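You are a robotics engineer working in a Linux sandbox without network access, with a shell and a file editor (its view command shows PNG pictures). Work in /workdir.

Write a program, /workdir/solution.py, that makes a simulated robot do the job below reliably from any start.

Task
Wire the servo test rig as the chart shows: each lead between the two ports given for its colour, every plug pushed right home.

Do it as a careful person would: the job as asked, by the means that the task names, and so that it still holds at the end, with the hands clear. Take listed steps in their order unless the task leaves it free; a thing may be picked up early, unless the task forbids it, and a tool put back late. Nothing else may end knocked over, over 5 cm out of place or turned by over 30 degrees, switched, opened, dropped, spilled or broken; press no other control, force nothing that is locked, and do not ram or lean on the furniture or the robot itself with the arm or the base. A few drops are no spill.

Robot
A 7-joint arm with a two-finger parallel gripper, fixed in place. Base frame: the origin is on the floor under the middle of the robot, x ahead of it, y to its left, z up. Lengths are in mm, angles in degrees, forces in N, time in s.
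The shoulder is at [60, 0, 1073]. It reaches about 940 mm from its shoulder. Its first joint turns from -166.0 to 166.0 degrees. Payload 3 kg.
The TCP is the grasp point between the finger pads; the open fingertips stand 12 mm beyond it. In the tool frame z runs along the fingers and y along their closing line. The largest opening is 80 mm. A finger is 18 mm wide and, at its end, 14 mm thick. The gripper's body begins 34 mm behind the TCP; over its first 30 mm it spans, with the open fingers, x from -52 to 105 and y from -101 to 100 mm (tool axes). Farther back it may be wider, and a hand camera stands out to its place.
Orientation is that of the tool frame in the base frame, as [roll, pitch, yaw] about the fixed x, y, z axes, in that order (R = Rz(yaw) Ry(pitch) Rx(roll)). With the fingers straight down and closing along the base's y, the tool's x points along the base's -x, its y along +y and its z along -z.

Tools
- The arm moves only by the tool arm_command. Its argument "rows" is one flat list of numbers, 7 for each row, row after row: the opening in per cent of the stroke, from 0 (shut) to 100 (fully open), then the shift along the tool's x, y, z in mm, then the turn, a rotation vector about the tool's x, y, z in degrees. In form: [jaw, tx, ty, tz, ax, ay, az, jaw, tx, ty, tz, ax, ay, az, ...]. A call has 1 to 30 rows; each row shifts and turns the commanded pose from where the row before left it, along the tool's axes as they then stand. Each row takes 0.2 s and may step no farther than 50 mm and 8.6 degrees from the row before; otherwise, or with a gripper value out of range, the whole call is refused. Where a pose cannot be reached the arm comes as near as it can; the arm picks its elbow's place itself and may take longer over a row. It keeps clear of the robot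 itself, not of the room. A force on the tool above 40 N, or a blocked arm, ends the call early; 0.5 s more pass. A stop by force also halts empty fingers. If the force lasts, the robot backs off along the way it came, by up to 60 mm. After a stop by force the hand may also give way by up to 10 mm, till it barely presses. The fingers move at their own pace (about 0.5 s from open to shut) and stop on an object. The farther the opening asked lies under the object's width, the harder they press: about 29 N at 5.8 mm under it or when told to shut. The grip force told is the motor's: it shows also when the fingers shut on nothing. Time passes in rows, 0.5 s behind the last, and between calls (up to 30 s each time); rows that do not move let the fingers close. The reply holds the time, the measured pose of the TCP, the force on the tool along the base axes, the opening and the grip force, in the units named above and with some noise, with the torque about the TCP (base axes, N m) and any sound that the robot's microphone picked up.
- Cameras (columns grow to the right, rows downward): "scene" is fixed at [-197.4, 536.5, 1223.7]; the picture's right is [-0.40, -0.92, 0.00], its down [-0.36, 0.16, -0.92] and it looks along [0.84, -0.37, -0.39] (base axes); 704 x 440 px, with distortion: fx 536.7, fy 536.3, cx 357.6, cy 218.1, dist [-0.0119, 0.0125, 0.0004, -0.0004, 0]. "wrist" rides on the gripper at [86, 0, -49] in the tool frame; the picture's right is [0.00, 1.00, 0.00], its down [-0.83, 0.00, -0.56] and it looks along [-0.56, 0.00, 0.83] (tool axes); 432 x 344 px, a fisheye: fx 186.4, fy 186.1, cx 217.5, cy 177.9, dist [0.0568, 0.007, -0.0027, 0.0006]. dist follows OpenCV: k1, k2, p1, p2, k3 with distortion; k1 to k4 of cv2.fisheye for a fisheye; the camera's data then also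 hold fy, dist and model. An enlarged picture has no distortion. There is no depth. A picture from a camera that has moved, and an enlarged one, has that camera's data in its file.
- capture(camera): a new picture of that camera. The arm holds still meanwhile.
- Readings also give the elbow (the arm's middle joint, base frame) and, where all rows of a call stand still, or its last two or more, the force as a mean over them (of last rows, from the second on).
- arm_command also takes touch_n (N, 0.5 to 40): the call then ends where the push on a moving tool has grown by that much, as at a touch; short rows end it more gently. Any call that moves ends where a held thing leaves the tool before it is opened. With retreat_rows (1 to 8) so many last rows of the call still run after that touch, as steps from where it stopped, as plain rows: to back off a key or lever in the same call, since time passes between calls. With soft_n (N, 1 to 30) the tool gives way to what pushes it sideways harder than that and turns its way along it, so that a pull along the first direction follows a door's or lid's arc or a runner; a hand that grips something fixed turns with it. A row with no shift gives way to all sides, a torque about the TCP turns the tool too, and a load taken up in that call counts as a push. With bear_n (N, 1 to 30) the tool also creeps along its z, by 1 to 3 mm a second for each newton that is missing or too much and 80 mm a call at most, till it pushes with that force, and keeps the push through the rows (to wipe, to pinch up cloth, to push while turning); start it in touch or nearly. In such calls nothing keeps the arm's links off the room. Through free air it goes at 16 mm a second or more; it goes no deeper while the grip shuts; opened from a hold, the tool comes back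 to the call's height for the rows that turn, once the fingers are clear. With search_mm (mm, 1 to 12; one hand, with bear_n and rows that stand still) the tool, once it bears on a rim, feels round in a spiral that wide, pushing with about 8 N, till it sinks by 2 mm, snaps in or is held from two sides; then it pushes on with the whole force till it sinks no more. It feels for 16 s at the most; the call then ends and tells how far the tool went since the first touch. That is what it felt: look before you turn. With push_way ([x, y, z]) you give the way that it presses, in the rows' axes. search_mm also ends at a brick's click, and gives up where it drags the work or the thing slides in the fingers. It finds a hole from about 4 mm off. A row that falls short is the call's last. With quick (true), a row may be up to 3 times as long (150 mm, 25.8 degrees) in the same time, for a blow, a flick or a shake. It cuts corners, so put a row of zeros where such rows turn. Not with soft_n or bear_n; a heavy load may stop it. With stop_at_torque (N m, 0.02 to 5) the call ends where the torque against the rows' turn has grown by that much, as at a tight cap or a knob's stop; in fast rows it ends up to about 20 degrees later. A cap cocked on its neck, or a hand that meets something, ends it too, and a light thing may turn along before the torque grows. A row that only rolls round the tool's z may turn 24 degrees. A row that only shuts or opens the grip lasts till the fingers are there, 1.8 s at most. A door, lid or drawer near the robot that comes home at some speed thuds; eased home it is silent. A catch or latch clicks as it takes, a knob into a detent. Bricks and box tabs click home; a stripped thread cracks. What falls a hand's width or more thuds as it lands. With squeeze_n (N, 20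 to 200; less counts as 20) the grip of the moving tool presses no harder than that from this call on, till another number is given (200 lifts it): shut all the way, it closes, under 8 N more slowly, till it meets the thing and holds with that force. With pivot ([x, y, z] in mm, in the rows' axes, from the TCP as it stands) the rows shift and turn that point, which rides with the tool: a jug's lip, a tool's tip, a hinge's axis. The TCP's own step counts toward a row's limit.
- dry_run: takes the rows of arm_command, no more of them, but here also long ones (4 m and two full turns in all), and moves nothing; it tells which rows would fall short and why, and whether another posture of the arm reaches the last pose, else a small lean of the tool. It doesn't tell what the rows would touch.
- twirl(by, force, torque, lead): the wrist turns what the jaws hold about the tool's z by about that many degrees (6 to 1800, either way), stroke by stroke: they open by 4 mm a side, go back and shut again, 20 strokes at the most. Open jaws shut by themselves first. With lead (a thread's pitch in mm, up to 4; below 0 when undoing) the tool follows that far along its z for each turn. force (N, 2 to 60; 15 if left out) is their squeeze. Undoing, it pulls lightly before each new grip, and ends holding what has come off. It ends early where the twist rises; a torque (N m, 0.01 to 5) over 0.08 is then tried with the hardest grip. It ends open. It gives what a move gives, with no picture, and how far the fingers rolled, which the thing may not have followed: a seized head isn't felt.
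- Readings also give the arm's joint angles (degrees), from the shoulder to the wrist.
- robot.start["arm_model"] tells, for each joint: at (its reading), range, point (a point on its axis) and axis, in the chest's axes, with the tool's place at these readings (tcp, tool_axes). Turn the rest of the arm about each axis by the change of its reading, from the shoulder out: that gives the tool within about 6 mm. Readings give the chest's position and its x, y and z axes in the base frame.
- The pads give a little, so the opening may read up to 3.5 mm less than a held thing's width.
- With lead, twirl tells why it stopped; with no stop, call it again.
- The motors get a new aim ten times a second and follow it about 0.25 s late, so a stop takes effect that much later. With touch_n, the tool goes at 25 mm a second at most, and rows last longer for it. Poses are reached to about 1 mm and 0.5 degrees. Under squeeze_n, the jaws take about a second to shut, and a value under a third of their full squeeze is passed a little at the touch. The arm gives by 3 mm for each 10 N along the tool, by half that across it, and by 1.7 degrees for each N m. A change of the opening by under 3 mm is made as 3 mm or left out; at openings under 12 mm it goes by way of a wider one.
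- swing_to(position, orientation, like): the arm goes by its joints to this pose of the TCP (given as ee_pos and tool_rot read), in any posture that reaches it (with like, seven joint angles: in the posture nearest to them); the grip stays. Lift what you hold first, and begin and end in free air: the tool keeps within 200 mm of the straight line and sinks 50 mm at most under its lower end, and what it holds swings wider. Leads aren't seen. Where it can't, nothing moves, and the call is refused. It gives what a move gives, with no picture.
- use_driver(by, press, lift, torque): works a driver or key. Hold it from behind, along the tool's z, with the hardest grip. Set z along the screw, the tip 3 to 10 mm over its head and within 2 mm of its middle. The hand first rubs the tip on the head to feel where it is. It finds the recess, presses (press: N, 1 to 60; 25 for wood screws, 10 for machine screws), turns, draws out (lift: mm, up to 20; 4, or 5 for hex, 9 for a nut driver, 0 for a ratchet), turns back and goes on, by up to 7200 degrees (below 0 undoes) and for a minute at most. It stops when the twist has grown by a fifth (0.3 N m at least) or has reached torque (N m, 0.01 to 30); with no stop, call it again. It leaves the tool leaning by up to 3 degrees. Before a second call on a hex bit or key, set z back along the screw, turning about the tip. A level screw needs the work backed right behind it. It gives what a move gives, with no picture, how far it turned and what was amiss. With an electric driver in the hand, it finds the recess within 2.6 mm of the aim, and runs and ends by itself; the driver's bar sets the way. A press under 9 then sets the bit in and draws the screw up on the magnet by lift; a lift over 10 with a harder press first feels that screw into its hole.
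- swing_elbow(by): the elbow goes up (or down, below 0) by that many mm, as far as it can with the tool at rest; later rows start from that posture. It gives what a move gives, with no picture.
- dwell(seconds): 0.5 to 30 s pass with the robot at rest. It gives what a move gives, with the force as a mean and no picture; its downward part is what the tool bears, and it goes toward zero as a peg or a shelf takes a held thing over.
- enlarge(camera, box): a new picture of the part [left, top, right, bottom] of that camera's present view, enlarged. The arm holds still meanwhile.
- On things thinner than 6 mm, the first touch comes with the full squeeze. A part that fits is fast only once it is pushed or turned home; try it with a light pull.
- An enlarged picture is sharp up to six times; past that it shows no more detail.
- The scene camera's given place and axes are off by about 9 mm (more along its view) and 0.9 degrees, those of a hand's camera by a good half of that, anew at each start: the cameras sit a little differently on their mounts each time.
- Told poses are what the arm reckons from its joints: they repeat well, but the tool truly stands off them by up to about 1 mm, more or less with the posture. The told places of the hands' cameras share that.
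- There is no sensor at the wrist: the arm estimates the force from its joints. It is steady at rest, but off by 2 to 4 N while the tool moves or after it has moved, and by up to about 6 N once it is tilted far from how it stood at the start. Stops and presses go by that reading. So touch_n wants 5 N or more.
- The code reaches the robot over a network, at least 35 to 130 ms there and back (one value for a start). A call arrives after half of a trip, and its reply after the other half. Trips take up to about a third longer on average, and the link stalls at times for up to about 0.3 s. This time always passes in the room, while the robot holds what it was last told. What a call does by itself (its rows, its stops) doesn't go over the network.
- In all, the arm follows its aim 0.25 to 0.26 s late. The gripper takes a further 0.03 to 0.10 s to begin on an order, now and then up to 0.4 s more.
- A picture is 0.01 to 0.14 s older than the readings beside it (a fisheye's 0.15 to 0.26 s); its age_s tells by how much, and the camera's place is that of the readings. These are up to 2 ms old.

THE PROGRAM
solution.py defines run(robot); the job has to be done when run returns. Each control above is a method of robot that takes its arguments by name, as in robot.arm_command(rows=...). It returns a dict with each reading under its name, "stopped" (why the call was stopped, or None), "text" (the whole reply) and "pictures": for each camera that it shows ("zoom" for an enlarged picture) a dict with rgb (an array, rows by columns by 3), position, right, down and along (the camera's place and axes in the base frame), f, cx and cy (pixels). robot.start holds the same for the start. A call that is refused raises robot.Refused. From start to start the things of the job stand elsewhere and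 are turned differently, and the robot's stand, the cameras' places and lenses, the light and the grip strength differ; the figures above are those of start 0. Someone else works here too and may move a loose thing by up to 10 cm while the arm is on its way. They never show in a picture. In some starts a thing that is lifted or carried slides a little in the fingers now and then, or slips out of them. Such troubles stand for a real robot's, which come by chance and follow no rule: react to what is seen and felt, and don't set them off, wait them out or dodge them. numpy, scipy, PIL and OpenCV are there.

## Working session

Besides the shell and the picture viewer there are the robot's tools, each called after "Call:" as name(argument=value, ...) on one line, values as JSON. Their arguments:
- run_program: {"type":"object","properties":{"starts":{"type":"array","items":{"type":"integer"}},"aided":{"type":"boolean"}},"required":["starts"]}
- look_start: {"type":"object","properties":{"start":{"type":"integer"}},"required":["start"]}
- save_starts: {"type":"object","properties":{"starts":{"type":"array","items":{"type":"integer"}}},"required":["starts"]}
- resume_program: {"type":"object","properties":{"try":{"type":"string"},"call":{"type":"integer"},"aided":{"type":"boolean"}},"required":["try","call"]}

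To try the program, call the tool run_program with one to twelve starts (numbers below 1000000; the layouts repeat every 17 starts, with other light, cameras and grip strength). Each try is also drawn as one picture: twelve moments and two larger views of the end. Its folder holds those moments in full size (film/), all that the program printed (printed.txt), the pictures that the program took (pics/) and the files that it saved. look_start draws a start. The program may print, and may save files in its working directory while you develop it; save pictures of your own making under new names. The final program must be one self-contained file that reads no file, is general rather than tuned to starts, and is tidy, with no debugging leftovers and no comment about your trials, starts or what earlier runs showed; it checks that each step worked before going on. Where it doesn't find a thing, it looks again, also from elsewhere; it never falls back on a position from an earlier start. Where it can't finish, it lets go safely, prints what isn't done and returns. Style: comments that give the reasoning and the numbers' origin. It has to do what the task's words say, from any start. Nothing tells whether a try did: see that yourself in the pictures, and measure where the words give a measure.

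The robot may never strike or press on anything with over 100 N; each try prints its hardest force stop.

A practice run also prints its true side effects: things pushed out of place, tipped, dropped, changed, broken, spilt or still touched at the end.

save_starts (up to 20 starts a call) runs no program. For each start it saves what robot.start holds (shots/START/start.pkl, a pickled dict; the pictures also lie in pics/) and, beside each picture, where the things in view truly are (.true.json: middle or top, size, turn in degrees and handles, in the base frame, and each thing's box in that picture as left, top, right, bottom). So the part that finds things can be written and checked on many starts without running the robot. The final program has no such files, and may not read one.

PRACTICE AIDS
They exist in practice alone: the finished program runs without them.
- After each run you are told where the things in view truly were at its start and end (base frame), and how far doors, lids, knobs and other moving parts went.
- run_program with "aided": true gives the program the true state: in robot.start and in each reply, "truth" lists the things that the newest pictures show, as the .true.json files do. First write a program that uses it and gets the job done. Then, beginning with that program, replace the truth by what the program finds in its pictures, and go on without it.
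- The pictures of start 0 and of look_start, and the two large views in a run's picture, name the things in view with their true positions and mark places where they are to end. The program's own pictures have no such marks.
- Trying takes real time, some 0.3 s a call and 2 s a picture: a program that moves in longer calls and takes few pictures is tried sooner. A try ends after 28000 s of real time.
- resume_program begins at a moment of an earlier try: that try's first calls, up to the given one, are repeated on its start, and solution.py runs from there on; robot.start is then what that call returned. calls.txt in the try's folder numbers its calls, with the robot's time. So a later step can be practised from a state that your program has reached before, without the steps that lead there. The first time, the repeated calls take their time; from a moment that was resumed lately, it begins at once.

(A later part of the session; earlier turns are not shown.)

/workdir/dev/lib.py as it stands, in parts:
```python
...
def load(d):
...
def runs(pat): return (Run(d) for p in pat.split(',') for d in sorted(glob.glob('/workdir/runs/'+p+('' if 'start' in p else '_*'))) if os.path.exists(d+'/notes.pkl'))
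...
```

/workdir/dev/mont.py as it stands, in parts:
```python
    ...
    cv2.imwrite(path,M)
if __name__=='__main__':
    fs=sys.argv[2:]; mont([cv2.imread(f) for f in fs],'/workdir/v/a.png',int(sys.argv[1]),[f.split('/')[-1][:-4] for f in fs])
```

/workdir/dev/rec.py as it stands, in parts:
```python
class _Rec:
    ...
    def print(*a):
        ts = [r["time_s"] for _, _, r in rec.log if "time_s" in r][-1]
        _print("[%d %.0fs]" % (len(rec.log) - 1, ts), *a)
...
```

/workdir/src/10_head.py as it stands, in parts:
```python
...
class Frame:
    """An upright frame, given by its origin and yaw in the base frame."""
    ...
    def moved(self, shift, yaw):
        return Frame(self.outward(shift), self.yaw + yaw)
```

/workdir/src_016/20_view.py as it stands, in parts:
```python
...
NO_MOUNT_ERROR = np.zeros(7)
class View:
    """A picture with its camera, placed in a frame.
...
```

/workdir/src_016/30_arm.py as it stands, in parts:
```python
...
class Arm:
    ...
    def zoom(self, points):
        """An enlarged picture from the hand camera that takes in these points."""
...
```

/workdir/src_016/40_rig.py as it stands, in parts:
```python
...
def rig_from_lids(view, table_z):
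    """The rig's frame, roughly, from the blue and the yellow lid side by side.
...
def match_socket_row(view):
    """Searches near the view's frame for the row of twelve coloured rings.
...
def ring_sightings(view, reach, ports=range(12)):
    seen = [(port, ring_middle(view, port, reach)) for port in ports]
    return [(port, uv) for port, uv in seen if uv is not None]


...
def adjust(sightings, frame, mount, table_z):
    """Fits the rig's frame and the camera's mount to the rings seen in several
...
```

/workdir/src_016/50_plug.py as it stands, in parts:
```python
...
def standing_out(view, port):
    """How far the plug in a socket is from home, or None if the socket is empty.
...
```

Call:
run_program(starts=[102,103,104,105,106,107,108,109,110,111,112,113])

```text
start 102: the program ran to its end; ended at 840 s after 354 calls; force stops 0; side effects: none; picture: runs/017_start102/film.png
truly, at the start (base frame, mm): green test lead middle [336.0, 365.0, 742.0]; green test plug middle [396.0, 484.0, 746.0], turned -36.0 degrees; green test plug middle [433.0, 457.0, 746.0], turned -36.0 degrees; red test lead middle [359.0, 255.0, 742.0]; red test plug middle [420.0, 370.0, 746.0], turned -38.0 degrees; red test plug middle [457.0, 341.0, 746.0], turned -38.0 degrees; yellow test lead middle [475.0, 144.0, 742.0]; yellow test plug middle [525.0, 268.0, 746.0], turned -32.0 degrees; yellow test plug middle [564.0, 243.0, 746.0], turned -32.0 degrees; black test lead middle [585.0, 104.0, 744.0]; black test plug middle [631.0, 228.0, 746.0], turned -30.0 degrees; black test plug middle [668.0, 202.0, 746.0], turned -29.0 degrees; white test lead middle [615.0, 60.0, 742.0]; white test plug middle [698.0, 163.0, 746.0], turned -44.0 degrees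; white test plug middle [728.0, 130.0, 746.0], turned -49.0 degrees; blue test lead middle [681.0, -88.0, 742.0]
truly, at the end (base frame, mm): green test lead middle [663.0, 100.0, 756.0]; green test plug middle [775.0, 159.0, 783.0], turned -45.0 degrees; green test plug middle [722.0, 212.0, 783.0], turned -45.0 degrees; red test lead middle [419.0, 340.0, 758.0]; red test plug middle [472.0, 462.0, 783.0], turned -45.0 degrees; red test plug middle [535.0, 399.0, 783.0], turned -45.0 degrees; yellow test lead middle [672.0, 99.0, 763.0]; yellow test plug middle [826.0, 108.0, 783.0], turned 136.0 degrees; yellow test plug middle [674.0, 260.0, 783.0], turned -45.0 degrees; black test lead middle [466.0, 319.0, 764.0]; black test plug middle [445.0, 489.0, 783.0], turned -45.0 degrees; black test plug middle [636.0, 298.0, 783.0], turned -45.0 degrees; white test lead middle [496.0, 259.0, 756.0]; white test plug middle [562.0, 372.0, 783.0], turned -45.0 degrees; white test plug middle [612.0, 322.0, 783.0], turned -45.0 degrees; blue test lead middle [668.0, 106.0, 767.0]
All six leads are wired, and every plug is seen to be home.

start 103: the program ran to its end; ended at 1290 s after 614 calls; force stops 0; side effects: none; picture: runs/017_start103/film.png
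truly, at the start (base frame, mm): green test lead middle [349.0, 349.0, 743.0]; green test plug middle [409.0, 469.0, 746.0], turned -36.0 degrees; green test plug middle [445.0, 440.0, 746.0], turned -38.0 degrees; red test lead middle [393.0, 301.0, 743.0]; red test plug middle [483.0, 386.0, 746.0], turned -58.0 degrees; red test plug middle [512.0, 363.0, 746.0], turned -55.0 degrees; yellow test lead middle [421.0, 226.0, 742.0]; yellow test plug middle [523.0, 312.0, 746.0], turned -60.0 degrees; yellow test plug middle [546.0, 273.0, 746.0], turned -60.0 degrees; black test lead middle [513.0, 135.0, 742.0]; black test plug middle [592.0, 239.0, 746.0], turned -47.0 degrees; black test plug middle [623.0, 205.0, 746.0], turned -47.0 degrees; white test lead middle [673.0, 50.0, 742.0]; white test plug middle [720.0, 174.0, 746.0], turned -31.0 degrees; white test plug middle [760.0, 151.0, 746.0], turned -31.0 degrees; blue test lead middle [738.0, -76.0, 742.0]
truly, at the end (base frame, mm): green test lead middle [658.0, 105.0, 759.0]; green test plug middle [775.0, 159.0, 783.0], turned -45.0 degrees; green test plug middle [722.0, 212.0, 783.0], turned -45.0 degrees; red test lead middle [429.0, 343.0, 758.0]; red test plug middle [535.0, 399.0, 783.0], turned -45.0 degrees; red test plug middle [472.0, 462.0, 783.0], turned -45.0 degrees; yellow test lead middle [664.0, 104.0, 760.0]; yellow test plug middle [674.0, 260.0, 783.0], turned -45.0 degrees; yellow test plug middle [826.0, 109.0, 783.0], turned 27.0 degrees; black test lead middle [470.0, 326.0, 766.0]; black test plug middle [636.0, 298.0, 783.0], turned -45.0 degrees; black test plug middle [445.0, 489.0, 783.0], turned 22.0 degrees; white test lead middle [508.0, 256.0, 756.0]; white test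 plug middle [612.0, 322.0, 783.0], turned -45.0 degrees; white test plug middle [562.0, 372.0, 783.0], turned -45.0 degrees; blue test lead middle [665.0, 105.0, 770.0]
All six leads are wired, and every plug is seen to be home.

start 104: the program ran to its end; ended at 950 s after 398 calls; force stops 0; side effects: none; picture: runs/017_start104/film.png
truly, at the start (base frame, mm): green test lead middle [405.0, 339.0, 742.0]; green test plug middle [432.0, 469.0, 746.0], turned -22.0 degrees; green test plug middle [475.0, 452.0, 746.0], turned -22.0 degrees; red test lead middle [393.0, 256.0, 745.0]; red test plug middle [471.0, 364.0, 746.0], turned -45.0 degrees; red test plug middle [521.0, 299.0, 750.0], turned -62.0 degrees; yellow test lead middle [502.0, 270.0, 742.0]; yellow test plug middle [624.0, 324.0, 746.0], turned -73.0 degrees; yellow test plug middle [635.0, 278.0, 746.0], turned -76.0 degrees; black test lead middle [566.0, 158.0, 742.0]; black test plug middle [680.0, 221.0, 746.0], turned -71.0 degrees; black test plug middle [695.0, 177.0, 746.0], turned -71.0 degrees; white test lead middle [743.0, 5.0, 742.0]; white test plug middle [739.0, 136.0, 746.0], turned -10.0 degrees; white test plug middle [784.0, 133.0, 746.0], turned -9.0 degrees; blue test lead middle [714.0, -21.0, 745.0]
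truly, at the end (base frame, mm): green test lead middle [734.0, 91.0, 758.0]; green test plug middle [793.0, 212.0, 783.0], turned -45.0 degrees; green test plug middle [845.0, 159.0, 783.0], turned -45.0 degrees; red test lead middle [489.0, 340.0, 758.0]; red test plug middle [543.0, 462.0, 783.0], turned -45.0 degrees; red test plug middle [606.0, 399.0, 783.0], turned -45.0 degrees; yellow test lead middle [750.0, 114.0, 760.0]; yellow test plug middle [896.0, 109.0, 783.0], turned -45.0 degrees; yellow test plug middle [745.0, 260.0, 783.0], turned -45.0 degrees; black test lead middle [538.0, 318.0, 764.0]; black test plug middle [516.0, 489.0, 783.0], turned -45.0 degrees; black test plug middle [707.0, 298.0, 783.0], turned -45.0 degrees; white test lead middle [576.0, 252.0, 755.0]; white test plug middle [632.0, 372.0, 783.0], turned -45.0 degrees; white test plug middle [683.0, 322.0, 783.0], turned -45.0 degrees; blue test lead middle [736.0, 96.0, 760.0]
All six leads are wired, and every plug is seen to be home.

start 105: the program ran to its end; ended at 889 s after 363 calls; force stops 0; side effects: none; picture: runs/017_start105/film.png
truly, at the start (base frame, mm): green test lead middle [409.0, 2.0, 745.0]; green test plug middle [506.0, 86.0, 746.0], turned -63.0 degrees; green test plug middle [539.0, 48.0, 746.0], turned -63.0 degrees; red test lead middle [410.0, -30.0, 744.0]; red test plug middle [550.0, -13.0, 746.0], turned -90.0 degrees; red test plug middle [525.0, -58.0, 746.0], turned -82.0 degrees; yellow test lead middle [452.0, -97.0, 742.0]; yellow test plug middle [585.0, -96.0, 746.0], turned -100.0 degrees; yellow test plug middle [577.0, -142.0, 746.0], turned -100.0 degrees; black test lead middle [436.0, -216.0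, 742.0]; black test plug middle [566.0, -213.0, 746.0], turned -98.0 degrees; black test plug middle [559.0, -258.0, 746.0], turned -99.0 degrees; white test lead middle [432.0, -315.0, 743.0]; white test plug middle [563.0, -326.0, 746.0], turned -108.0 degrees; white test plug middle [549.0, -370.0, 746.0], turned -108.0 degrees; blue test lead middle [341.0, -381.0, 742.0]
truly, at the end (base frame, mm): green test lead middle [484.0, -347.0, 770.0]; green test plug middle [610.0, -385.0, 783.0], turned -90.0 degrees; green test plug middle [611.0, -311.0, 783.0], turned 90.0 degrees; red test lead middle [487.0, 4.0, 756.0]; red test plug middle [610.0, 43.0, 783.0], turned -90.0 degrees; red test plug middle [610.0, -46.0, 783.0], turned -90.0 degrees; yellow test lead middle [493.0, -348.0, 760.0]; yellow test plug middle [611.0, -243.0, 783.0], turned -90.0 degrees; yellow test plug middle [610.0, -457.0, 783.0], turned -90.0 degrees; black test lead middle [509.0, -57.0, 766.0]; black test plug middle [611.0, -189.0, 783.0], turned 90.0 degrees; black test plug middle [610.0, 81.0, 783.0], turned -90.0 degrees; white test lead middle [492.0, -123.0, 764.0]; white test plug middle [610.0, -155.0, 783.0], turned 51.0 degrees; white test plug middle [610.0, -84.0, 783.0], turned -90.0 degrees; blue test lead middle [489.0, -351.0, 758.0]
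All six leads are wired, and every plug is seen to be home.

start 106: the program ran to its end; ended at 940 s after 396 calls; force stops 0; side effects: none; picture: runs/017_start106/film.png
truly, at the start (base frame, mm): green test lead middle [355.0, 391.0, 742.0]; green test plug middle [466.0, 465.0, 746.0], turned -66.0 degrees; green test plug middle [484.0, 422.0, 746.0], turned -67.0 degrees; red test lead middle [478.0, 279.0, 743.0]; red test plug middle [532.0, 403.0, 746.0], turned -33.0 degrees; red test plug middle [561.0, 369.0, 746.0], turned -27.0 degrees; yellow test lead middle [460.0, 215.0, 743.0]; yellow test plug middle [571.0, 281.0, 746.0], turned -70.0 degrees; yellow test plug middle [582.0, 267.0, 746.0], turned -58.0 degrees; black test lead middle [569.0, 221.0, 742.0]; black test plug middle [676.0, 299.0, 746.0], turned -71.0 degrees; black test plug middle [691.0, 255.0, 746.0], turned -71.0 degrees; white test lead middle [646.0, 45.0, 742.0]; white test plug middle [729.0, 153.0, 746.0], turned -40.0 degrees; white test plug middle [751.0, 119.0, 746.0], turned -48.0 degrees; blue test lead middle [710.0, 23.0, 744.0]
truly, at the end (base frame, mm): green test lead middle [731.0, 94.0, 757.0]; green test plug middle [793.0, 212.0, 783.0], turned -45.0 degrees; green test plug middle [845.0, 159.0, 783.0], turned -45.0 degrees; red test lead middle [488.0, 342.0, 758.0]; red test plug middle [543.0, 462.0, 783.0], turned -45.0 degrees; red test plug middle [606.0, 399.0, 783.0], turned -45.0 degrees; yellow test lead middle [740.0, 102.0, 762.0]; yellow test plug middle [745.0, 260.0, 783.0], turned 135.0 degrees; yellow test plug middle [896.0, 108.0, 783.0], turned -45.0 degrees; black test lead middle [541.0, 318.0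, 761.0]; black test plug middle [516.0, 489.0, 783.0], turned -45.0 degrees; black test plug middle [707.0, 298.0, 783.0], turned -45.0 degrees; white test lead middle [566.0, 268.0, 758.0]; white test plug middle [683.0, 322.0, 783.0], turned -45.0 degrees; white test plug middle [632.0, 372.0, 783.0], turned -45.0 degrees; blue test lead middle [734.0, 99.0, 760.0]
All six leads are wired, and every plug is seen to be home.

start 107: the program ran to its end; ended at 927 s after 388 calls; force stops 0; side effects: none; picture: runs/017_start107/film.png
truly, at the start (base frame, mm): green test lead middle [336.0, 526.0, 742.0]; green test plug middle [358.0, 657.0, 746.0], turned -19.0 degrees; green test plug middle [401.0, 642.0, 746.0], turned -19.0 degrees; red test lead middle [338.0, 314.0, 742.0]; red test plug middle [409.0, 424.0, 746.0], turned -42.0 degrees; red test plug middle [434.0, 400.0, 746.0], turned -38.0 degrees; yellow test lead middle [428.0, 404.0, 743.0]; yellow test plug middle [529.0, 488.0, 746.0], turned -59.0 degrees; yellow test plug middle [553.0, 448.0, 746.0], turned -59.0 degrees; black test lead middle [474.0, 325.0, 742.0]; black test plug middle [593.0, 367.0, 746.0], turned -83.0 degrees; black test plug middle [609.0, 323.0, 746.0], turned -83.0 degrees; white test lead middle [631.0, 212.0, 742.0]; white test plug middle [695.0, 329.0, 746.0], turned -38.0 degrees; white test plug middle [731.0, 300.0, 746.0], turned -38.0 degrees; blue test lead middle [711.0, 27.0, 742.0]
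truly, at the end (base frame, mm): green test lead middle [653.0, 242.0, 759.0]; green test plug middle [722.0, 353.0, 783.0], turned -45.0 degrees; green test plug middle [774.0, 301.0, 783.0], turned -45.0 degrees; red test lead middle [417.0, 484.0, 756.0]; red test plug middle [472.0, 604.0, 783.0], turned -45.0 degrees; red test plug middle [535.0, 541.0, 783.0], turned -45.0 degrees; yellow test lead middle [660.0, 258.0, 764.0]; yellow test plug middle [826.0, 250.0, 783.0], turned -45.0 degrees; yellow test plug middle [674.0, 401.0, 783.0], turned 135.0 degrees; black test lead middle [468.0, 463.0, 767.0]; black test plug middle [636.0, 439.0, 783.0], turned -45.0 degrees; black test plug middle [445.0, 630.0, 783.0], turned 135.0 degrees; white test lead middle [492.0, 405.0, 757.0]; white test plug middle [562.0, 514.0, 783.0], turned -45.0 degrees; white test plug middle [612.0, 463.0, 783.0], turned -45.0 degrees; blue test lead middle [664.0, 239.0, 762.0]
All six leads are wired, and every plug is seen to be home.

start 108: the program ran to its end; ended at 1113 s after 486 calls; force stops 0; side effects: none; picture: runs/017_start108/film.png
truly, at the start (base frame, mm): green test lead middle [340.0, 350.0, 742.0]; green test plug middle [382.0, 476.0, 746.0], turned -28.0 degrees; green test plug middle [423.0, 455.0, 746.0], turned -28.0 degrees; red test lead middle [471.0, 297.0, 744.0]; red test plug middle [493.0, 423.0, 746.0], turned -22.0 degrees; red test plug middle [542.0, 409.0, 746.0], turned -24.0 degrees; yellow test lead middle [447.0, 298.0, 744.0]; yellow test plug middle [571.0, 360.0, 747.0], turned -78.0 degrees; yellow test plug middle [581.0, 276.0, 746.0], turned -87.0 degrees; black test lead middle [579.0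, 114.0, 742.0]; black test plug middle [624.0, 235.0, 746.0], turned -33.0 degrees; black test plug middle [665.0, 214.0, 746.0], turned -32.0 degrees; white test lead middle [586.0, 43.0, 744.0]; white test plug middle [679.0, 143.0, 746.0], turned -46.0 degrees; white test plug middle [696.0, 109.0, 746.0], turned -51.0 degrees; blue test lead middle [761.0, -24.0, 742.0]
truly, at the end (base frame, mm): green test lead middle [691.0, 145.0, 756.0]; green test plug middle [810.0, 195.0, 783.0], turned -45.0 degrees; green test plug middle [758.0, 247.0, 783.0], turned -45.0 degrees; red test lead middle [452.0, 389.0, 758.0]; red test plug middle [570.0, 435.0, 783.0], turned -45.0 degrees; red test plug middle [507.0, 497.0, 783.0], turned -45.0 degrees; yellow test lead middle [713.0, 145.0, 768.0]; yellow test plug middle [861.0, 144.0, 783.0], turned -45.0 degrees; yellow test plug middle [710.0, 295.0, 783.0], turned 135.0 degrees; black test lead middle [507.0, 355.0, 772.0]; black test plug middle [671.0, 333.0, 783.0], turned -45.0 degrees; black test plug middle [480.0, 524.0, 783.0], turned 11.0 degrees; white test lead middle [530.0, 293.0, 761.0]; white test plug middle [597.0, 408.0, 783.0], turned -45.0 degrees; white test plug middle [647.0, 357.0, 783.0], turned -45.0 degrees; blue test lead middle [699.0, 135.0, 757.0]
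All six leads are wired, and every plug is seen to be home.

start 109: the program ran to its end; ended at 865 s after 359 calls; force stops 0; side effects: none; picture: runs/017_start109/film.png
truly, at the start (base frame, mm): green test lead middle [433.0, 177.0, 742.0]; green test plug middle [557.0, 227.0, 746.0], turned -78.0 degrees; green test plug middle [566.0, 182.0, 746.0], turned -78.0 degrees; red test lead middle [346.0, 97.0, 742.0]; red test plug middle [476.0, 85.0, 746.0], turned -105.0 degrees; red test plug middle [464.0, 41.0, 746.0], turned -105.0 degrees; yellow test lead middle [368.0, -19.0, 742.0]; yellow test plug middle [501.0, -4.0, 746.0], turned -93.0 degrees; yellow test plug middle [498.0, -50.0, 746.0], turned -93.0 degrees; black test lead middle [375.0, -193.0, 742.0]; black test plug middle [490.0, -131.0, 746.0], turned -72.0 degrees; black test plug middle [504.0, -175.0, 746.0], turned -72.0 degrees; white test lead middle [494.0, -184.0, 745.0]; white test plug middle [584.0, -92.0, 746.0], turned -93.0 degrees; white test plug middle [581.0, -138.0, 746.0], turned -93.0 degrees; blue test lead middle [428.0, -465.0, 741.0]
truly, at the end (base frame, mm): green test lead middle [489.0, -241.0, 758.0]; green test plug middle [610.0, -285.0, 783.0], turned -90.0 degrees; green test plug middle [610.0, -211.0, 783.0], turned -90.0 degrees; red test lead middle [494.0, 92.0, 760.0]; red test plug middle [610.0, 54.0, 783.0], turned -90.0 degrees; red test plug middle [610.0, 143.0, 783.0], turned -90.0 degrees; yellow test lead middle [496.0, -252.0, 759.0]; yellow test plug middle [610.0, -357.0, 783.0], turned 90.0 degrees; yellow test plug middle [610.0, -143.0, 783.0], turned -90.0 degrees; black test lead middle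 [507.0, 47.0, 768.0]; black test plug middle [610.0, -89.0, 783.0], turned -90.0 degrees; black test plug middle [610.0, 181.0, 783.0], turned 90.0 degrees; white test lead middle [503.0, 14.0, 771.0]; white test plug middle [610.0, -55.0, 783.0], turned 90.0 degrees; white test plug middle [610.0, 16.0, 783.0], turned -90.0 degrees; blue test lead middle [488.0, -252.0, 761.0]
All six leads are wired, and every plug is seen to be home.

start 110: the program ran to its end; ended at 887 s after 380 calls; force stops 0; side effects: none; picture: runs/017_start110/film.png
truly, at the start (base frame, mm): green test lead middle [202.0, 512.0, 742.0]; green test plug middle [313.0, 585.0, 746.0], turned -67.0 degrees; green test plug middle [331.0, 542.0, 746.0], turned -67.0 degrees; red test lead middle [262.0, 414.0, 742.0]; red test plug middle [369.0, 488.0, 746.0], turned -66.0 degrees; red test plug middle [388.0, 446.0, 746.0], turned -66.0 degrees; yellow test lead middle [382.0, 226.0, 742.0]; yellow test plug middle [442.0, 345.0, 746.0], turned -37.0 degrees; yellow test plug middle [479.0, 318.0, 746.0], turned -37.0 degrees; black test lead middle [478.0, 217.0, 742.0]; black test plug middle [555.0, 322.0, 746.0], turned -47.0 degrees; black test plug middle [587.0, 288.0, 746.0], turned -47.0 degrees; white test lead middle [500.0, 108.0, 742.0]; white test plug middle [597.0, 200.0, 746.0], turned -57.0 degrees; white test plug middle [623.0, 161.0, 746.0], turned -57.0 degrees; blue test lead middle [700.0, -36.0, 740.0]
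truly, at the end (base frame, mm): green test lead middle [586.0, 178.0, 756.0]; green test plug middle [704.0, 230.0, 783.0], turned -45.0 degrees; green test plug middle [652.0, 282.0, 783.0], turned -45.0 degrees; red test lead middle [348.0, 411.0, 759.0]; red test plug middle [401.0, 533.0, 783.0], turned -45.0 degrees; red test plug middle [464.0, 470.0, 783.0], turned -45.0 degrees; yellow test lead middle [594.0, 174.0, 760.0]; yellow test plug middle [604.0, 331.0, 783.0], turned -45.0 degrees; yellow test plug middle [755.0, 179.0, 783.0], turned -45.0 degrees; black test lead middle [400.0, 383.0, 768.0]; black test plug middle [374.0, 559.0, 783.0], turned -44.0 degrees; black test plug middle [565.0, 368.0, 783.0], turned -45.0 degrees; white test lead middle [428.0, 326.0, 758.0]; white test plug middle [491.0, 443.0, 783.0], turned -45.0 degrees; white test plug middle [541.0, 393.0, 783.0], turned -45.0 degrees; blue test lead middle [600.0, 178.0, 762.0]
All six leads are wired, and every plug is seen to be home.

start 111: the program ran to its end; ended at 985 s after 394 calls; force stops 0; side effects: none; picture: runs/017_start111/film.png
truly, at the start (base frame, mm): green test lead middle [460.0, 113.0, 742.0]; green test plug middle [553.0, 208.0, 746.0], turned -55.0 degrees; green test plug middle [580.0, 170.0, 746.0], turned -55.0 degrees; red test lead middle [346.0, 4.0, 743.0]; red test plug middle [478.0, 28.0, 746.0], turned -88.0 degrees; red test plug middle [470.0, -13.0, 746.0], turned -85.0 degrees; yellow test lead middle [388.0, -60.0, 743.0]; yellow test plug middle [519.0, -68.0, 746.0], turned -99.0 degrees; yellow test plug middle [511.0, -113.0, 746.0], turned -106.0 degrees; black test lead middle [437.0,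 -145.0, 742.0]; black test plug middle [565.0, -172.0, 746.0], turned -112.0 degrees; black test plug middle [548.0, -215.0, 746.0], turned -112.0 degrees; white test lead middle [341.0, -294.0, 742.0]; white test plug middle [460.0, -234.0, 746.0], turned -73.0 degrees; white test plug middle [473.0, -278.0, 746.0], turned -73.0 degrees; blue test lead middle [435.0, -332.0, 742.0]
truly, at the end (base frame, mm): green test lead middle [489.0, -304.0, 759.0]; green test plug middle [611.0, -335.0, 783.0], turned -90.0 degrees; green test plug middle [611.0, -261.0, 783.0], turned -90.0 degrees; red test lead middle [486.0, 53.0, 759.0]; red test plug middle [610.0, 93.0, 783.0], turned -90.0 degrees; red test plug middle [610.0, 4.0, 783.0], turned -90.0 degrees; yellow test lead middle [491.0, -300.0, 766.0]; yellow test plug middle [611.0, -407.0, 783.0], turned 90.0 degrees; yellow test plug middle [608.0, -193.0, 783.0], turned 90.0 degrees; black test lead middle [508.0, 2.0, 774.0]; black test plug middle [610.0, -139.0, 783.0], turned -90.0 degrees; black test plug middle [610.0, 131.0, 783.0], turned 90.0 degrees; white test lead middle [482.0, -73.0, 759.0]; white test plug middle [610.0, -34.0, 783.0], turned -90.0 degrees; white test plug middle [610.0, -105.0, 783.0], turned -90.0 degrees; blue test lead middle [490.0, -311.0, 759.0]
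All six leads are wired, and every plug is seen to be home.

start 112: the program ran to its end; ended at 922 s after 371 calls; force stops 0; side effects: none; picture: runs/017_start112/film.png
truly, at the start (base frame, mm): green test lead middle [415.0, -234.0, 742.0]; green test plug middle [491.0, -344.0, 746.0], turned -155.0 degrees; green test plug middle [449.0, -363.0, 746.0], turned -155.0 degrees; red test lead middle [198.0, -299.0, 742.0]; red test plug middle [315.0, -356.0, 746.0], turned -126.0 degrees; red test plug middle [288.0, -393.0, 746.0], turned -126.0 degrees; yellow test lead middle [247.0, -399.0, 742.0]; yellow test plug middle [378.0, -418.0, 746.0], turned -134.0 degrees; yellow test plug middle [346.0, -451.0, 746.0], turned -134.0 degrees; black test lead middle [93.0, -437.0, 742.0]; black test plug middle [196.0, -517.0, 746.0], turned -138.0 degrees; black test plug middle [162.0, -548.0, 746.0], turned -138.0 degrees; white test lead middle [59.0, -550.0, 742.0]; white test plug middle [171.0, -621.0, 746.0], turned -132.0 degrees; white test plug middle [140.0, -655.0, 746.0], turned -132.0 degrees; blue test lead middle [-39.0, -587.0, 742.0]
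truly, at the end (base frame, mm): green test lead middle [91.0, -593.0, 758.0]; green test plug middle [212.0, -652.0, 783.0], turned -135.0 degrees; green test plug middle [159.0, -704.0, 783.0], turned -135.0 degrees; red test lead middle [339.0, -349.0, 757.0]; red test plug middle [462.0, -401.0, 783.0], turned -135.0 degrees; red test plug middle [399.0, -464.0, 783.0], turned -135.0 degrees; yellow test lead middle [94.0, -616.0, 760.0]; yellow test plug middle [260.0, -604.0, 783.0], turned -135.0 degrees; yellow test plug middle [108.0, -755.0, 783.0], turned -135.0 degrees; black test lead middle [320.0, -397.0, 771.0]; black test plug middle [298.0, -565.0, 783.0], turned 45.0 degrees; black test plug middle [489.0, -374.0, 783.0], turned -135.0 degrees; white test lead middle [262.0, -429.0, 758.0]; white test plug middle [322.0, -541.0, 783.0], turned -135.0 degrees; white test plug middle [372.0, -491.0, 783.0], turned -135.0 degrees; blue test lead middle [97.0, -593.0, 762.0]
All six leads are wired, and every plug is seen to be home.

start 113: the program ran to its end; ended at 1033 s after 431 calls; force stops 0; side effects: none; picture: runs/017_start113/film.png
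truly, at the start (base frame, mm): green test lead middle [303.0, -210.0, 742.0]; green test plug middle [395.0, -305.0, 746.0], turned -146.0 degrees; green test plug middle [359.0, -330.0, 746.0], turned -144.0 degrees; red test lead middle [208.0, -297.0, 742.0]; red test plug middle [330.0, -330.0, 746.0], turned -124.0 degrees; red test plug middle [302.0, -400.0, 746.0], turned -127.0 degrees; yellow test lead middle [267.0, -374.0, 743.0]; yellow test plug middle [368.0, -458.0, 746.0], turned -140.0 degrees; yellow test plug middle [337.0, -489.0, 746.0], turned -140.0 degrees; black test lead middle [78.0, -536.0, 742.0]; black test plug middle [199.0, -585.0, 746.0], turned -122.0 degrees; black test plug middle [175.0, -624.0, 746.0], turned -122.0 degrees; white test lead middle [-24.0, -544.0, 742.0]; white test plug middle [76.0, -632.0, 746.0], turned -141.0 degrees; white test plug middle [40.0, -661.0, 746.0], turned -141.0 degrees; blue test lead middle [-17.0, -688.0, 742.0]
truly, at the end (base frame, mm): green test lead middle [56.0, -634.0, 762.0]; green test plug middle [124.0, -739.0, 783.0], turned -135.0 degrees; green test plug middle [176.0, -687.0, 783.0], turned -135.0 degrees; red test lead middle [311.0, -385.0, 767.0]; red test plug middle [364.0, -500.0, 783.0], turned -135.0 degrees; red test plug middle [427.0, -437.0, 783.0], turned 133.0 degrees; yellow test lead middle [65.0, -632.0, 760.0]; yellow test plug middle [224.0, -639.0, 783.0], turned -135.0 degrees; yellow test plug middle [73.0, -790.0, 783.0], turned -135.0 degrees; black test lead middle [289.0, -435.0, 760.0]; black test plug middle [263.0, -601.0, 783.0], turned 45.0 degrees; black test plug middle [454.0, -410.0, 783.0], turned -135.0 degrees; white test lead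 middle [231.0, -461.0, 758.0]; white test plug middle [287.0, -577.0, 783.0], turned -135.0 degrees; white test plug middle [337.0, -526.0, 783.0], turned -134.0 degrees; blue test lead middle [65.0, -627.0, 757.0]
All six leads are wired, and every plug is seen to be home.
```

```bash
cd /workdir; cat dev/lib.py; ls runs/017_start111/pics | head -30; ls runs/017_start111/pics | tail -30; cat runs/017_start111/pics/$(ls runs/017_start111/pics | grep json | tail -1); grep -h " out " runs/01[56]_*/printed.txt | awk '{print $NF}' | sort -n | uniq -c
```

```text
import glob,pickle,time,sys,os
sys.path.insert(0,'/workdir/dev'); from mont import mont
for _f in sorted(glob.glob('/workdir/src/*.py')): exec(compile(open(_f).read(),_f,'exec'))
np.set_printoptions(precision=1,suppress=True,linewidth=170)
def load(d):
    log=pickle.load(open(d+'/log.pkl','rb')); o,y,m=pickle.load(open(d+'/cal.pkl','rb')); fr=Frame(o,y); out=[]
    for i,(n,kw,r) in enumerate(log):
        if n in('enlarge','capture'):
            v=View(list(r['pictures'].values())[0],fr,m if kw['camera']=='wrist' else NO_MOUNT_ERROR); v.i=i; v.cam=kw['camera']
            v.truth=[(t['name'].split()[0],fr.inward(t['centre']),wrap(t['yaw']+90-fr.yaw),t['tilt']) for t in r.get('truth',[]) if 'plug' in t['name']]
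            v.state=st; out.append(v)
        elif 'ee_pos' in r: st=r
    return fr,m,out
def note(*a,**k): pass
class Run:
    def __init__(s,d):
        d=d if d.startswith('/') else '/workdir/runs/'+d
        s.d=d; s.name=d.split('/')[-1].replace('_start','/'); s.log=pickle.load(open(d+'/log.pkl','rb')); s.notes=pickle.load(open(d+'/notes.pkl','rb'))
        c=[k for i,n,k in s.notes if n=='cal'][0]; s.frame=Frame(c['origin'],c['yaw']); s.mount=c['mount']
    def view(s,i):
        n,kw,r=s.log[i]; fr=s.frame
        v=View(list(r['pictures'].values())[0],fr,s.mount if kw['camera']=='wrist' else NO_MOUNT_ERROR)
        v.truth=[(t['name'].split()[0],fr.inward(t['centre'])-3.5*direction(t['yaw']+90-fr.yaw),wrap(t['yaw']+90-fr.yaw),t['tilt']) for t in r.get('truth',[]) if 'plug' in t['name']]
        return v
    def views_before(s,i,n):
        return [s.view(j) for j in [j for j in range(i+1) if s.log[j][0]=='enlarge'][-n:]]
    def of(s,kind): return [(i,k) for i,n,k in s.notes if n==kind]
    def arm(s):
        class R: start=s.log[0][2]
        a=Arm(R); a.frame=s.frame; a.mount=s.mount; return a
def runs(pat): return (Run(d) for p in pat.split(',') for d in sorted(glob.glob('/workdir/runs/'+p+('' if 'start' in p else '_*'))) if os.path.exists(d+'/notes.pkl'))
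def draw(v,p,top=False,im=None,col=(255,0,255)):
    if im is None: im=np.ascontiguousarray(v.rgb[...,::-1])
    ax=plug_axes(p)
    pts,_=outline((v.place-p[:3])@ax,top)
    for u in v.project(np.r_[p[:3]+pts@ax.T,on_axis(p,[PIN_TIP])]): cv2.circle(im,tuple(np.round(u).astype(int).tolist()),1,col,-1)
    return im
def half(im,f=.5): return cv2.resize(im,None,fx=f,fy=f,interpolation=cv2.INTER_AREA)
000_scene.json
000_scene.png
000_wrist.json
000_wrist.png
002_wrist.json
002_wrist.png
005_zoom.json
005_zoom.png
007_zoom.json
007_zoom.png
010_zoom.json
010_zoom.png
012_zoom.json
012_zoom.png
015_zoom.json
015_zoom.png
017_zoom.json
017_zoom.png
018_zoom.json
018_zoom.png
023_zoom.json
023_zoom.png
026_zoom.json
026_zoom.png
029_zoom.json
029_zoom.png
032_zoom.json
032_zoom.png
034_zoom.json
034_zoom.png
401_zoom.json
401_zoom.png
408_zoom.json
408_zoom.png
415_zoom.json
415_zoom.png
417_zoom.json
417_zoom.png
419_zoom.json
419_zoom.png
421_zoom.json
421_zoom.png
423_zoom.json
423_zoom.png
425_zoom.json
425_zoom.png
427_zoom.json
427_zoom.png
429_zoom.json
429_zoom.png
431_zoom.json
431_zoom.png
433_zoom.json
433_zoom.png
435_zoom.json
435_zoom.png
437_zoom.json
437_zoom.png
439_zoom.json
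439_zoom.png
{"position": [503.5, -406.9, 888.6], "right": [-0.0001, 1.0, -0.0001], "down": [0.8264, 0.0001, 0.5631], "along": [0.5631, -0.0001, -0.8264], "f": 1058.9, "cx": 282.3, "cy": 82.9, "age_s": 0.154}    101 0.0
      8 None
    317 0.5
    242 1.0
     20 1.5
```

View /workdir/runs/017_start111/film.png

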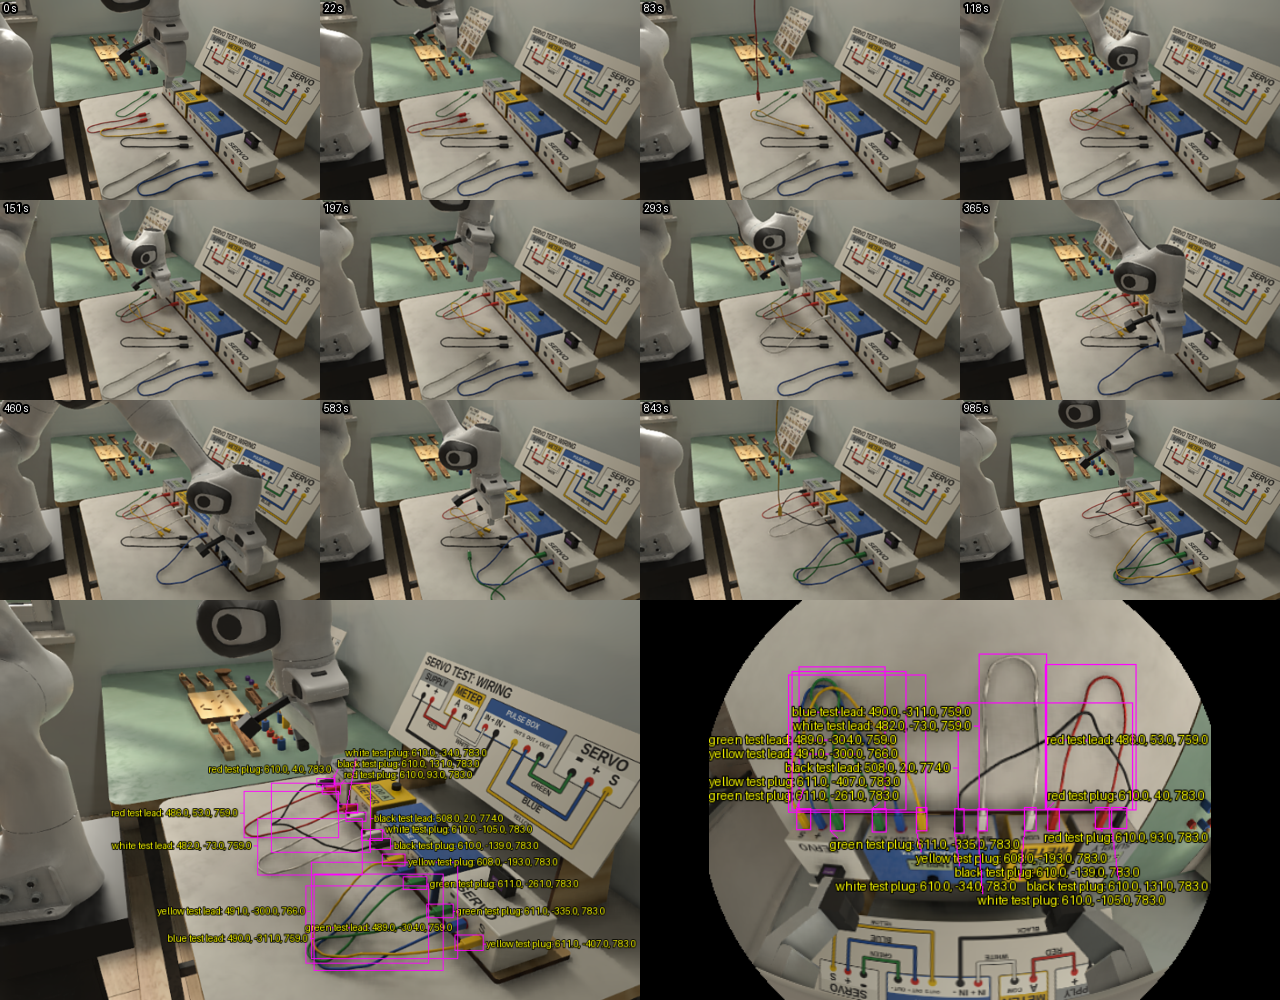

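```bash
cd /workdir && cat > dev/fin.py <<'EOF'
from lib import *
import json
def pics(d):
    out=[]
    for j in sorted(glob.glob(d+'/pics/*.json'),key=lambda s:(int(os.path.basename(s).split('_')[0]),s)):
        p=json.load(open(j)); p['file']=j[:-5]+'.png'; out.append(p)
    return out
def rgb(p):
    p['rgb']=np.ascontiguousarray(cv2.imread(p['file'])[...,::-1]); return p
def recal(P):
    w=[p for p in P if 'wrist' in p['file']][-1]; rgb(w)
    fr=rig_from_lids(View(w,Frame()),740.)[1]; m,s,y=match_socket_row(View(w,fr)); fr=fr.moved(s,y); mount=NO_MOUNT_ERROR; S=[]
    for p in [p for p in P if 'zoom' in p['file']][:5]:
        r=ring_sightings(View(rgb(p),fr,mount),12)
        if len(r)>=2: S.append((p,r)); fr,mount,miss=adjust(S,fr,mount,740.)
    return fr,mount
if __name__=='__main__':
    for d in sorted(glob.glob('/workdir/runs/'+sys.argv[1]+'*')):
        P=pics(d); fr,m=recal(P)
        print(d.split('/')[-1],[standing_out(View(rgb(p),fr,m),i) for i,p in enumerate(P[-12:])].__repr__().replace('np.float64','').replace('(','').replace(')',''))
EOF
cd dev && python3 fin.py 017; python3 - <<'EOF'
import cv2,numpy as np
d='/workdir/runs/017_start111/pics/'
import glob
fs=sorted(glob.glob(d+'*zoom.png'))
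print([f[-12:] for f in fs[-24:]])
ims=[cv2.resize(cv2.imread(f),(480,480)) for f in [d+'427_zoom.png',d+'429_zoom.png',d+'439_zoom.png']]
cv2.imwrite('/workdir/v/a.png',np.hstack(ims))
EOF
tail -75 ../runs/017_start111/calls.txt | head -50 | tr '\n' ';'
```

```text
017_start102 [0.5, 0.0, 0.5, 0.5, 0.0, 0.5, 0.0, 0.0, 0.0, 0.5, 0.0, 0.0]
017_start103 [1.0, 1.0, 1.0, 1.0, 1.0, 1.0, 1.0, 0.5, 1.0, 0.5, 1.0, 0.5]
017_start104 [1.0, 1.0, 0.5, 1.0, 0.0, 1.0, 0.5, 1.0, 1.0, 1.0, 0.0, 0.0]
017_start105 [0.0, 0.5, 0.0, 0.5, 0.5, 0.5, 1.0, 0.5, 0.5, 1.0, 1.0, 1.0]
017_start106 [1.0, 0.0, 1.0, 1.0, 0.5, 0.5, 0.5, 0.5, 1.0, 1.0, 0.5, 0.5]
017_start107 [1.0, 0.5, 0.5, 1.0, 1.0, 0.5, 0.5, 0.5, 0.5, 0.5, 0.5, 0.5]
017_start108 [0.0, 0.5, 0.5, 1.0, 0.5, 0.0, 0.5, 0.5, 0.0, 1.0, 0.5, 0.0]
017_start109 [0.0, 0.5, 0.0, 0.5, 0.5, 0.0, 0.0, 0.0, 0.5, 0.5, 0.5, 0.0]
017_start110 [0.5, 0.0, 0.5, 1.0, 0.5, 0.5, 0.5, 0.5, 0.5, 0.0, 1.0, 0.5]
017_start111 [0.5, 0.5, 0.5, 1.0, 0.5, 0.0, 2.5, 1.0, 1.0, 0.5, 0.5, 1.0]
017_start112 [0.5, 0.5, 0.5, 0.0, 0.5, 0.0, 0.5, 0.0, 1.0, 0.0, 0.5, 0.5]
017_start113 [0.0, 0.5, 0.5, 1.0, 1.0, 0.0, 0.5, 0.5, 1.0, 1.0, 0.5, 0.5]
['365_zoom.png', '367_zoom.png', '369_zoom.png', '378_zoom.png', '382_zoom.png', '391_zoom.png', '395_zoom.png', '397_zoom.png', '399_zoom.png', '401_zoom.png', '408_zoom.png', '415_zoom.png', '417_zoom.png', '419_zoom.png', '421_zoom.png', '423_zoom.png', '425_zoom.png', '427_zoom.png', '429_zoom.png', '431_zoom.png', '433_zoom.png', '435_zoom.png', '437_zoom.png', '439_zoom.png']
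320 805.3 s enlarge;321 807.2 s arm_command;322 807.3 s enlarge;323 809.1 s arm_command;324 809.3 s enlarge;325 816.3 s arm_command;326 817.7 s arm_command;327 819.4 s arm_command;328 820.4 s arm_command;329 824.2 s arm_command;330 843.0 s arm_command;331 844.1 s arm_command;332 844.2 s enlarge;333 850.8 s arm_command;334 856.1 s arm_command;335 874.4 s arm_command;336 874.7 s enlarge;337 878.2 s arm_command;338 880.8 s arm_command;339 897.6 s arm_command;340 900.3 s arm_command;341 902.5 s arm_command;342 903.9 s arm_command;343 905.6 s arm_command;344 905.7 s enlarge;345 908.6 s arm_command;346 911.4 s swing_to;347 913.0 s arm_command;348 913.2 s enlarge;349 915.9 s arm_command;350 916.1 s enlarge;351 917.9 s arm_command;352 918.1 s enlarge;353 919.9 s arm_command;354 920.1 s enlarge;355 925.3 s arm_command;356 926.7 s arm_command;357 928.4 s arm_command;358 929.4 s arm_command;359 933.3 s arm_command;360 941.1 s arm_command;361 941.2 s enlarge;362 944.7 s arm_command;363 947.3 s arm_command;364 949.2 s arm_command;365 950.5 s arm_command;366 951.9 s arm_command;367 952.0 s enlarge;368 956.1 s arm_command;369 956.2 s enlarge;
```

View /workdir/v/a.png

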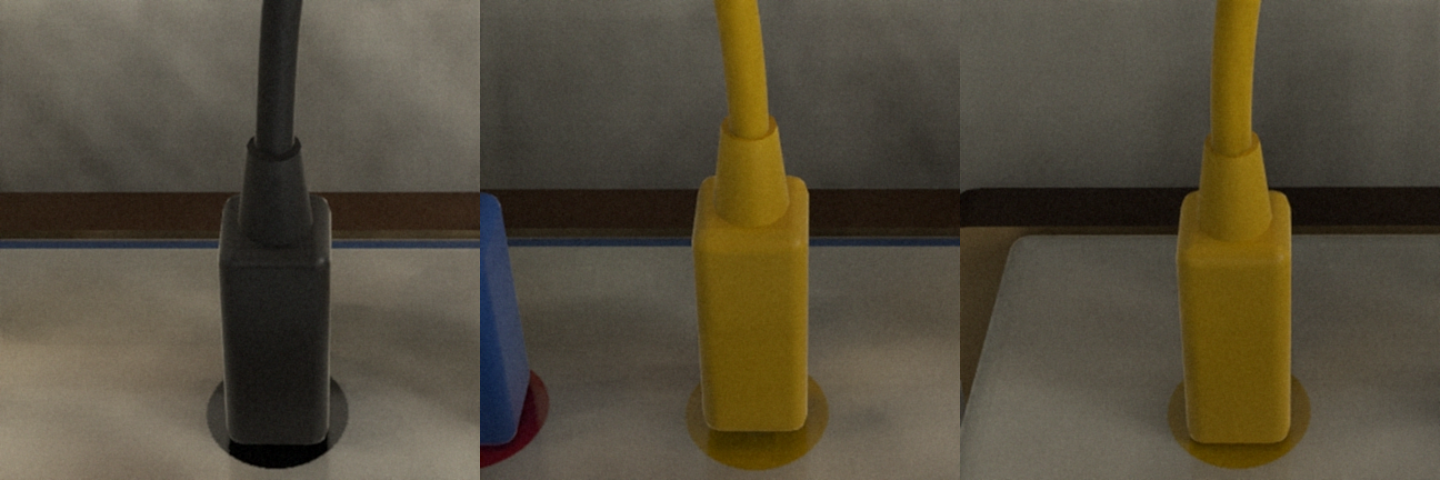

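```bash
cd /workdir && cp solution.py final_017.py && cat runs/017_start111/pics/391_zoom.json; echo; cat runs/017_start111/pics/415_zoom.json; echo; cd dev; python3 - <<'EOF'
from lib import *
import collections
D=[]
for r in runs('016'):
    t=0
    for i,(n,kw,rep) in enumerate(r.log):
        if 'bear_n' in kw and 'search_mm' not in kw:
            D.append((round(rep['time_s']-t,1),rep.get('heard'),rep['stopped'],r.name,i,rep['text']))
        t=rep.get('time_s',t)
print(collections.Counter((d[0],str(d[1])[:20],str(d[2])[:40]) for d in D))
print(D[0][5]); print(min(D,key=lambda d:d[0])[3:])
EOF
cat > /workdir/solution.py <<'EOF'
def run(robot):
    print(robot.start["text"])
EOF
```

```text
{"position": [515.2, -195.1, 891.7], "right": [-0.0102, 0.9999, -0.0094], "down": [0.8346, 0.0136, 0.5507], "along": [0.5508, -0.0023, -0.8347], "f": 1001.1, "cx": 258.4, "cy": 164.1, "age_s": 0.157}
{"position": [513.1, -405.6, 888.2], "right": [0.0016, 1.0, -0.0055], "down": [0.817, 0.0018, 0.5767], "along": [0.5767, -0.0054, -0.817], "f": 999.6, "cx": 286.8, "cy": 169.7, "age_s": 0.164}
Counter({(2.6, 'snap', 'None'): 67, (2.5, 'snap', 'None'): 17, (2.7, 'snap', 'None'): 8, (2.6, 'None', 'None'): 6, (2.5, 'None', 'None'): 2, (1.2, 'None', 'stopped in row 4: the force on the tool '): 1, (1.5, 'None', 'stopped in row 4: the force on the tool '): 1})
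time_s: 113.6
ee_pos: [602.5, 3.8, 791.3]
tool_rot: [179.8, -1.6, 180.0]
force: [-29.4, 0.4, 9.9]
mean force: [-24.33, 0.12, 7.95]
torque: [-0.03, -0.12, 0.04]
opening: 11.2
finger_force: 30.5
joint angles: [-6.3, 28.5, 6.1, 126.3, -5.9, 27.1, 4.4]
elbow: [282.1, -16.0, 1311.9]
joints allow a turn about the tool's z of: [160.0, -250.0]
chest position: [-0.9, -0.1, 1073.0]
chest axes: [[1.0, 0.0, 0.0008], [0.0, 1.0, 0.0], [-0.0008, 0.0, 1.0]]
heard: snap
('016/41', 348, "time_s: 905.0\nee_pos: [601.3, -177.1, 788.6]\ntool_rot: [179.8, -1.5, 179.9]\nforce: [-1.9, 0.1, -1.2]\nmean force: [-16.49, 1.2, 4.52]\ntorque: [-0.16, -0.31, 0.18]\nopening: 11.0\nfinger_force: 35.7\njoint angles: [-32.6, 32.4, 13.6, 120.5, -15.3, 30.2, -7.4]\nelbow: [270.1, -111.0, 1297.0]\njoints allow a turn about the tool's z of: [170.0, -230.0]\nchest position: [0.1, -0.0, 1073.1]\nchest axes: [[1.0, 0.0, 0.0], [0.0, 1.0, 0.0], [0.0, 0.0, 1.0]]\nstops so far: 1, the hardest at 40 N\nstopped in row 4: the force on the tool passed its limit at 40 N (the readings are from after the stop); the commanded pose is now the measured one")
```

Call:
resume_program(try="017_start111", call=341)

```text
start 111: the program ran to its end; ended at 903 s after 0 calls; force stops 0; side effects: none; picture: runs/018_start111/film.png
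truly, at the start (base frame, mm): green test lead middle [460.0, 113.0, 742.0]; green test plug middle [553.0, 208.0, 746.0], turned -55.0 degrees; green test plug middle [580.0, 170.0, 746.0], turned -55.0 degrees; red test lead middle [346.0, 4.0, 743.0]; red test plug middle [478.0, 28.0, 746.0], turned -88.0 degrees; red test plug middle [470.0, -13.0, 746.0], turned -85.0 degrees; yellow test lead middle [388.0, -60.0, 743.0]; yellow test plug middle [519.0, -68.0, 746.0], turned -99.0 degrees; yellow test plug middle [511.0, -113.0, 746.0], turned -106.0 degrees; black test lead middle [437.0, -145.0, 742.0]; black test plug middle [565.0, -172.0, 746.0], turned -112.0 degrees; black test plug middle [548.0, -215.0, 746.0], turned -112.0 degrees; white test lead middle [341.0, -294.0, 742.0]; white test plug middle [460.0, -234.0, 746.0], turned -73.0 degrees; white test plug middle [473.0, -278.0, 746.0], turned -73.0 degrees; blue test lead middle [435.0, -332.0, 742.0]
truly, at the end (base frame, mm): green test lead middle [489.0, -304.0, 759.0]; green test plug middle [611.0, -335.0, 783.0], turned -90.0 degrees; green test plug middle [611.0, -261.0, 783.0], turned -90.0 degrees; red test lead middle [486.0, 53.0, 759.0]; red test plug middle [610.0, 93.0, 783.0], turned -90.0 degrees; red test plug middle [610.0, 4.0, 783.0], turned -90.0 degrees; yellow test lead middle [434.0, -232.0, 754.0]; yellow test plug middle [444.0, -396.0, 746.0], turned 32.0 degrees; yellow test plug middle [608.0, -193.0, 783.0], turned 90.0 degrees; black test lead middle [508.0, 2.0, 774.0]; black test plug middle [610.0, -139.0, 783.0], turned -90.0 degrees; black test plug middle [610.0, 131.0, 783.0], turned 90.0 degrees; white test lead middle [482.0, -73.0, 759.0];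 white test plug middle [610.0, -34.0, 783.0], turned -90.0 degrees; white test plug middle [610.0, -105.0, 783.0], turned -90.0 degrees; blue test lead middle [490.0, -311.0, 759.0]
time_s: 902.5
ee_pos: [607.8, -193.0, 791.6]
tool_rot: [178.7, -7.8, 180.0]
force: [1.5, 1.2, -0.9]
mean force: [1.19, 1.19, -0.9]
torque: [-0.15, 0.13, -0.21]
opening: 19.2
finger_force: 0.1
joint angles: [20.0, 44.0, -40.4, 111.3, 36.8, 47.6, -42.2]
elbow: [326.8, 40.0, 1256.9]
joints allow a turn about the tool's z of: [170.0, -220.0]
chest position: [-0.1, -0.0, 1073.0]
chest axes: [[1.0, 0.0, 0.0], [0.0, 1.0, 0.0], [0.0, 0.0, 1.0]]
```

Call:
resume_program(try="017_start111", call=340)

```text
start 111: the program ran to its end; ended at 900 s after 0 calls; force stops 0; side effects: rig yellow lead b is still touched; picture: runs/019_start111/film.png
truly, at the start (base frame, mm): green test lead middle [460.0, 113.0, 742.0]; green test plug middle [553.0, 208.0, 746.0], turned -55.0 degrees; green test plug middle [580.0, 170.0, 746.0], turned -55.0 degrees; red test lead middle [346.0, 4.0, 743.0]; red test plug middle [478.0, 28.0, 746.0], turned -88.0 degrees; red test plug middle [470.0, -13.0, 746.0], turned -85.0 degrees; yellow test lead middle [388.0, -60.0, 743.0]; yellow test plug middle [519.0, -68.0, 746.0], turned -99.0 degrees; yellow test plug middle [511.0, -113.0, 746.0], turned -106.0 degrees; black test lead middle [437.0, -145.0, 742.0]; black test plug middle [565.0, -172.0, 746.0], turned -112.0 degrees; black test plug middle [548.0, -215.0, 746.0], turned -112.0 degrees; white test lead middle [341.0, -294.0, 742.0]; white test plug middle [460.0, -234.0, 746.0], turned -73.0 degrees; white test plug middle [473.0, -278.0, 746.0], turned -73.0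 degrees; blue test lead middle [435.0, -332.0, 742.0]
truly, at the end (base frame, mm): green test lead middle [489.0, -304.0, 759.0]; green test plug middle [611.0, -335.0, 783.0], turned -90.0 degrees; green test plug middle [611.0, -261.0, 783.0], turned -90.0 degrees; red test lead middle [486.0, 53.0, 759.0]; red test plug middle [610.0, 93.0, 783.0], turned -90.0 degrees; red test plug middle [610.0, 4.0, 783.0], turned -90.0 degrees; yellow test lead middle [434.0, -232.0, 755.0]; yellow test plug middle [444.0, -396.0, 746.0], turned 32.0 degrees; yellow test plug middle [608.0, -193.0, 783.0], turned 90.0 degrees; black test lead middle [508.0, 2.0, 774.0]; black test plug middle [610.0, -139.0, 783.0], turned -90.0 degrees; black test plug middle [610.0, 131.0, 783.0], turned 90.0 degrees; white test lead middle [482.0, -73.0, 759.0]; white test plug middle [610.0, -34.0, 783.0], turned -90.0 degrees; white test plug middle [610.0, -105.0, 783.0], turned -90.0 degrees; blue test lead middle [490.0, -311.0, 759.0]
time_s: 900.3
ee_pos: [607.7, -193.1, 791.7]
tool_rot: [178.7, -8.0, 180.0]
force: [-30.1, 10.6, 6.9]
mean force: [-27.93, 10.12, 6.26]
torque: [0.03, -0.49, -0.35]
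opening: 11.1
finger_force: 27.8
joint angles: [20.1, 44.3, -40.6, 110.9, 36.8, 48.0, -42.1]
elbow: [327.8, 41.0, 1254.9]
joints allow a turn about the tool's z of: [170.0, -220.0]
chest position: [-0.9, 0.2, 1073.1]
chest axes: [[1.0, 0.0, 0.0009], [0.0, 1.0, -0.0003], [-0.0009, 0.0003, 1.0]]
```

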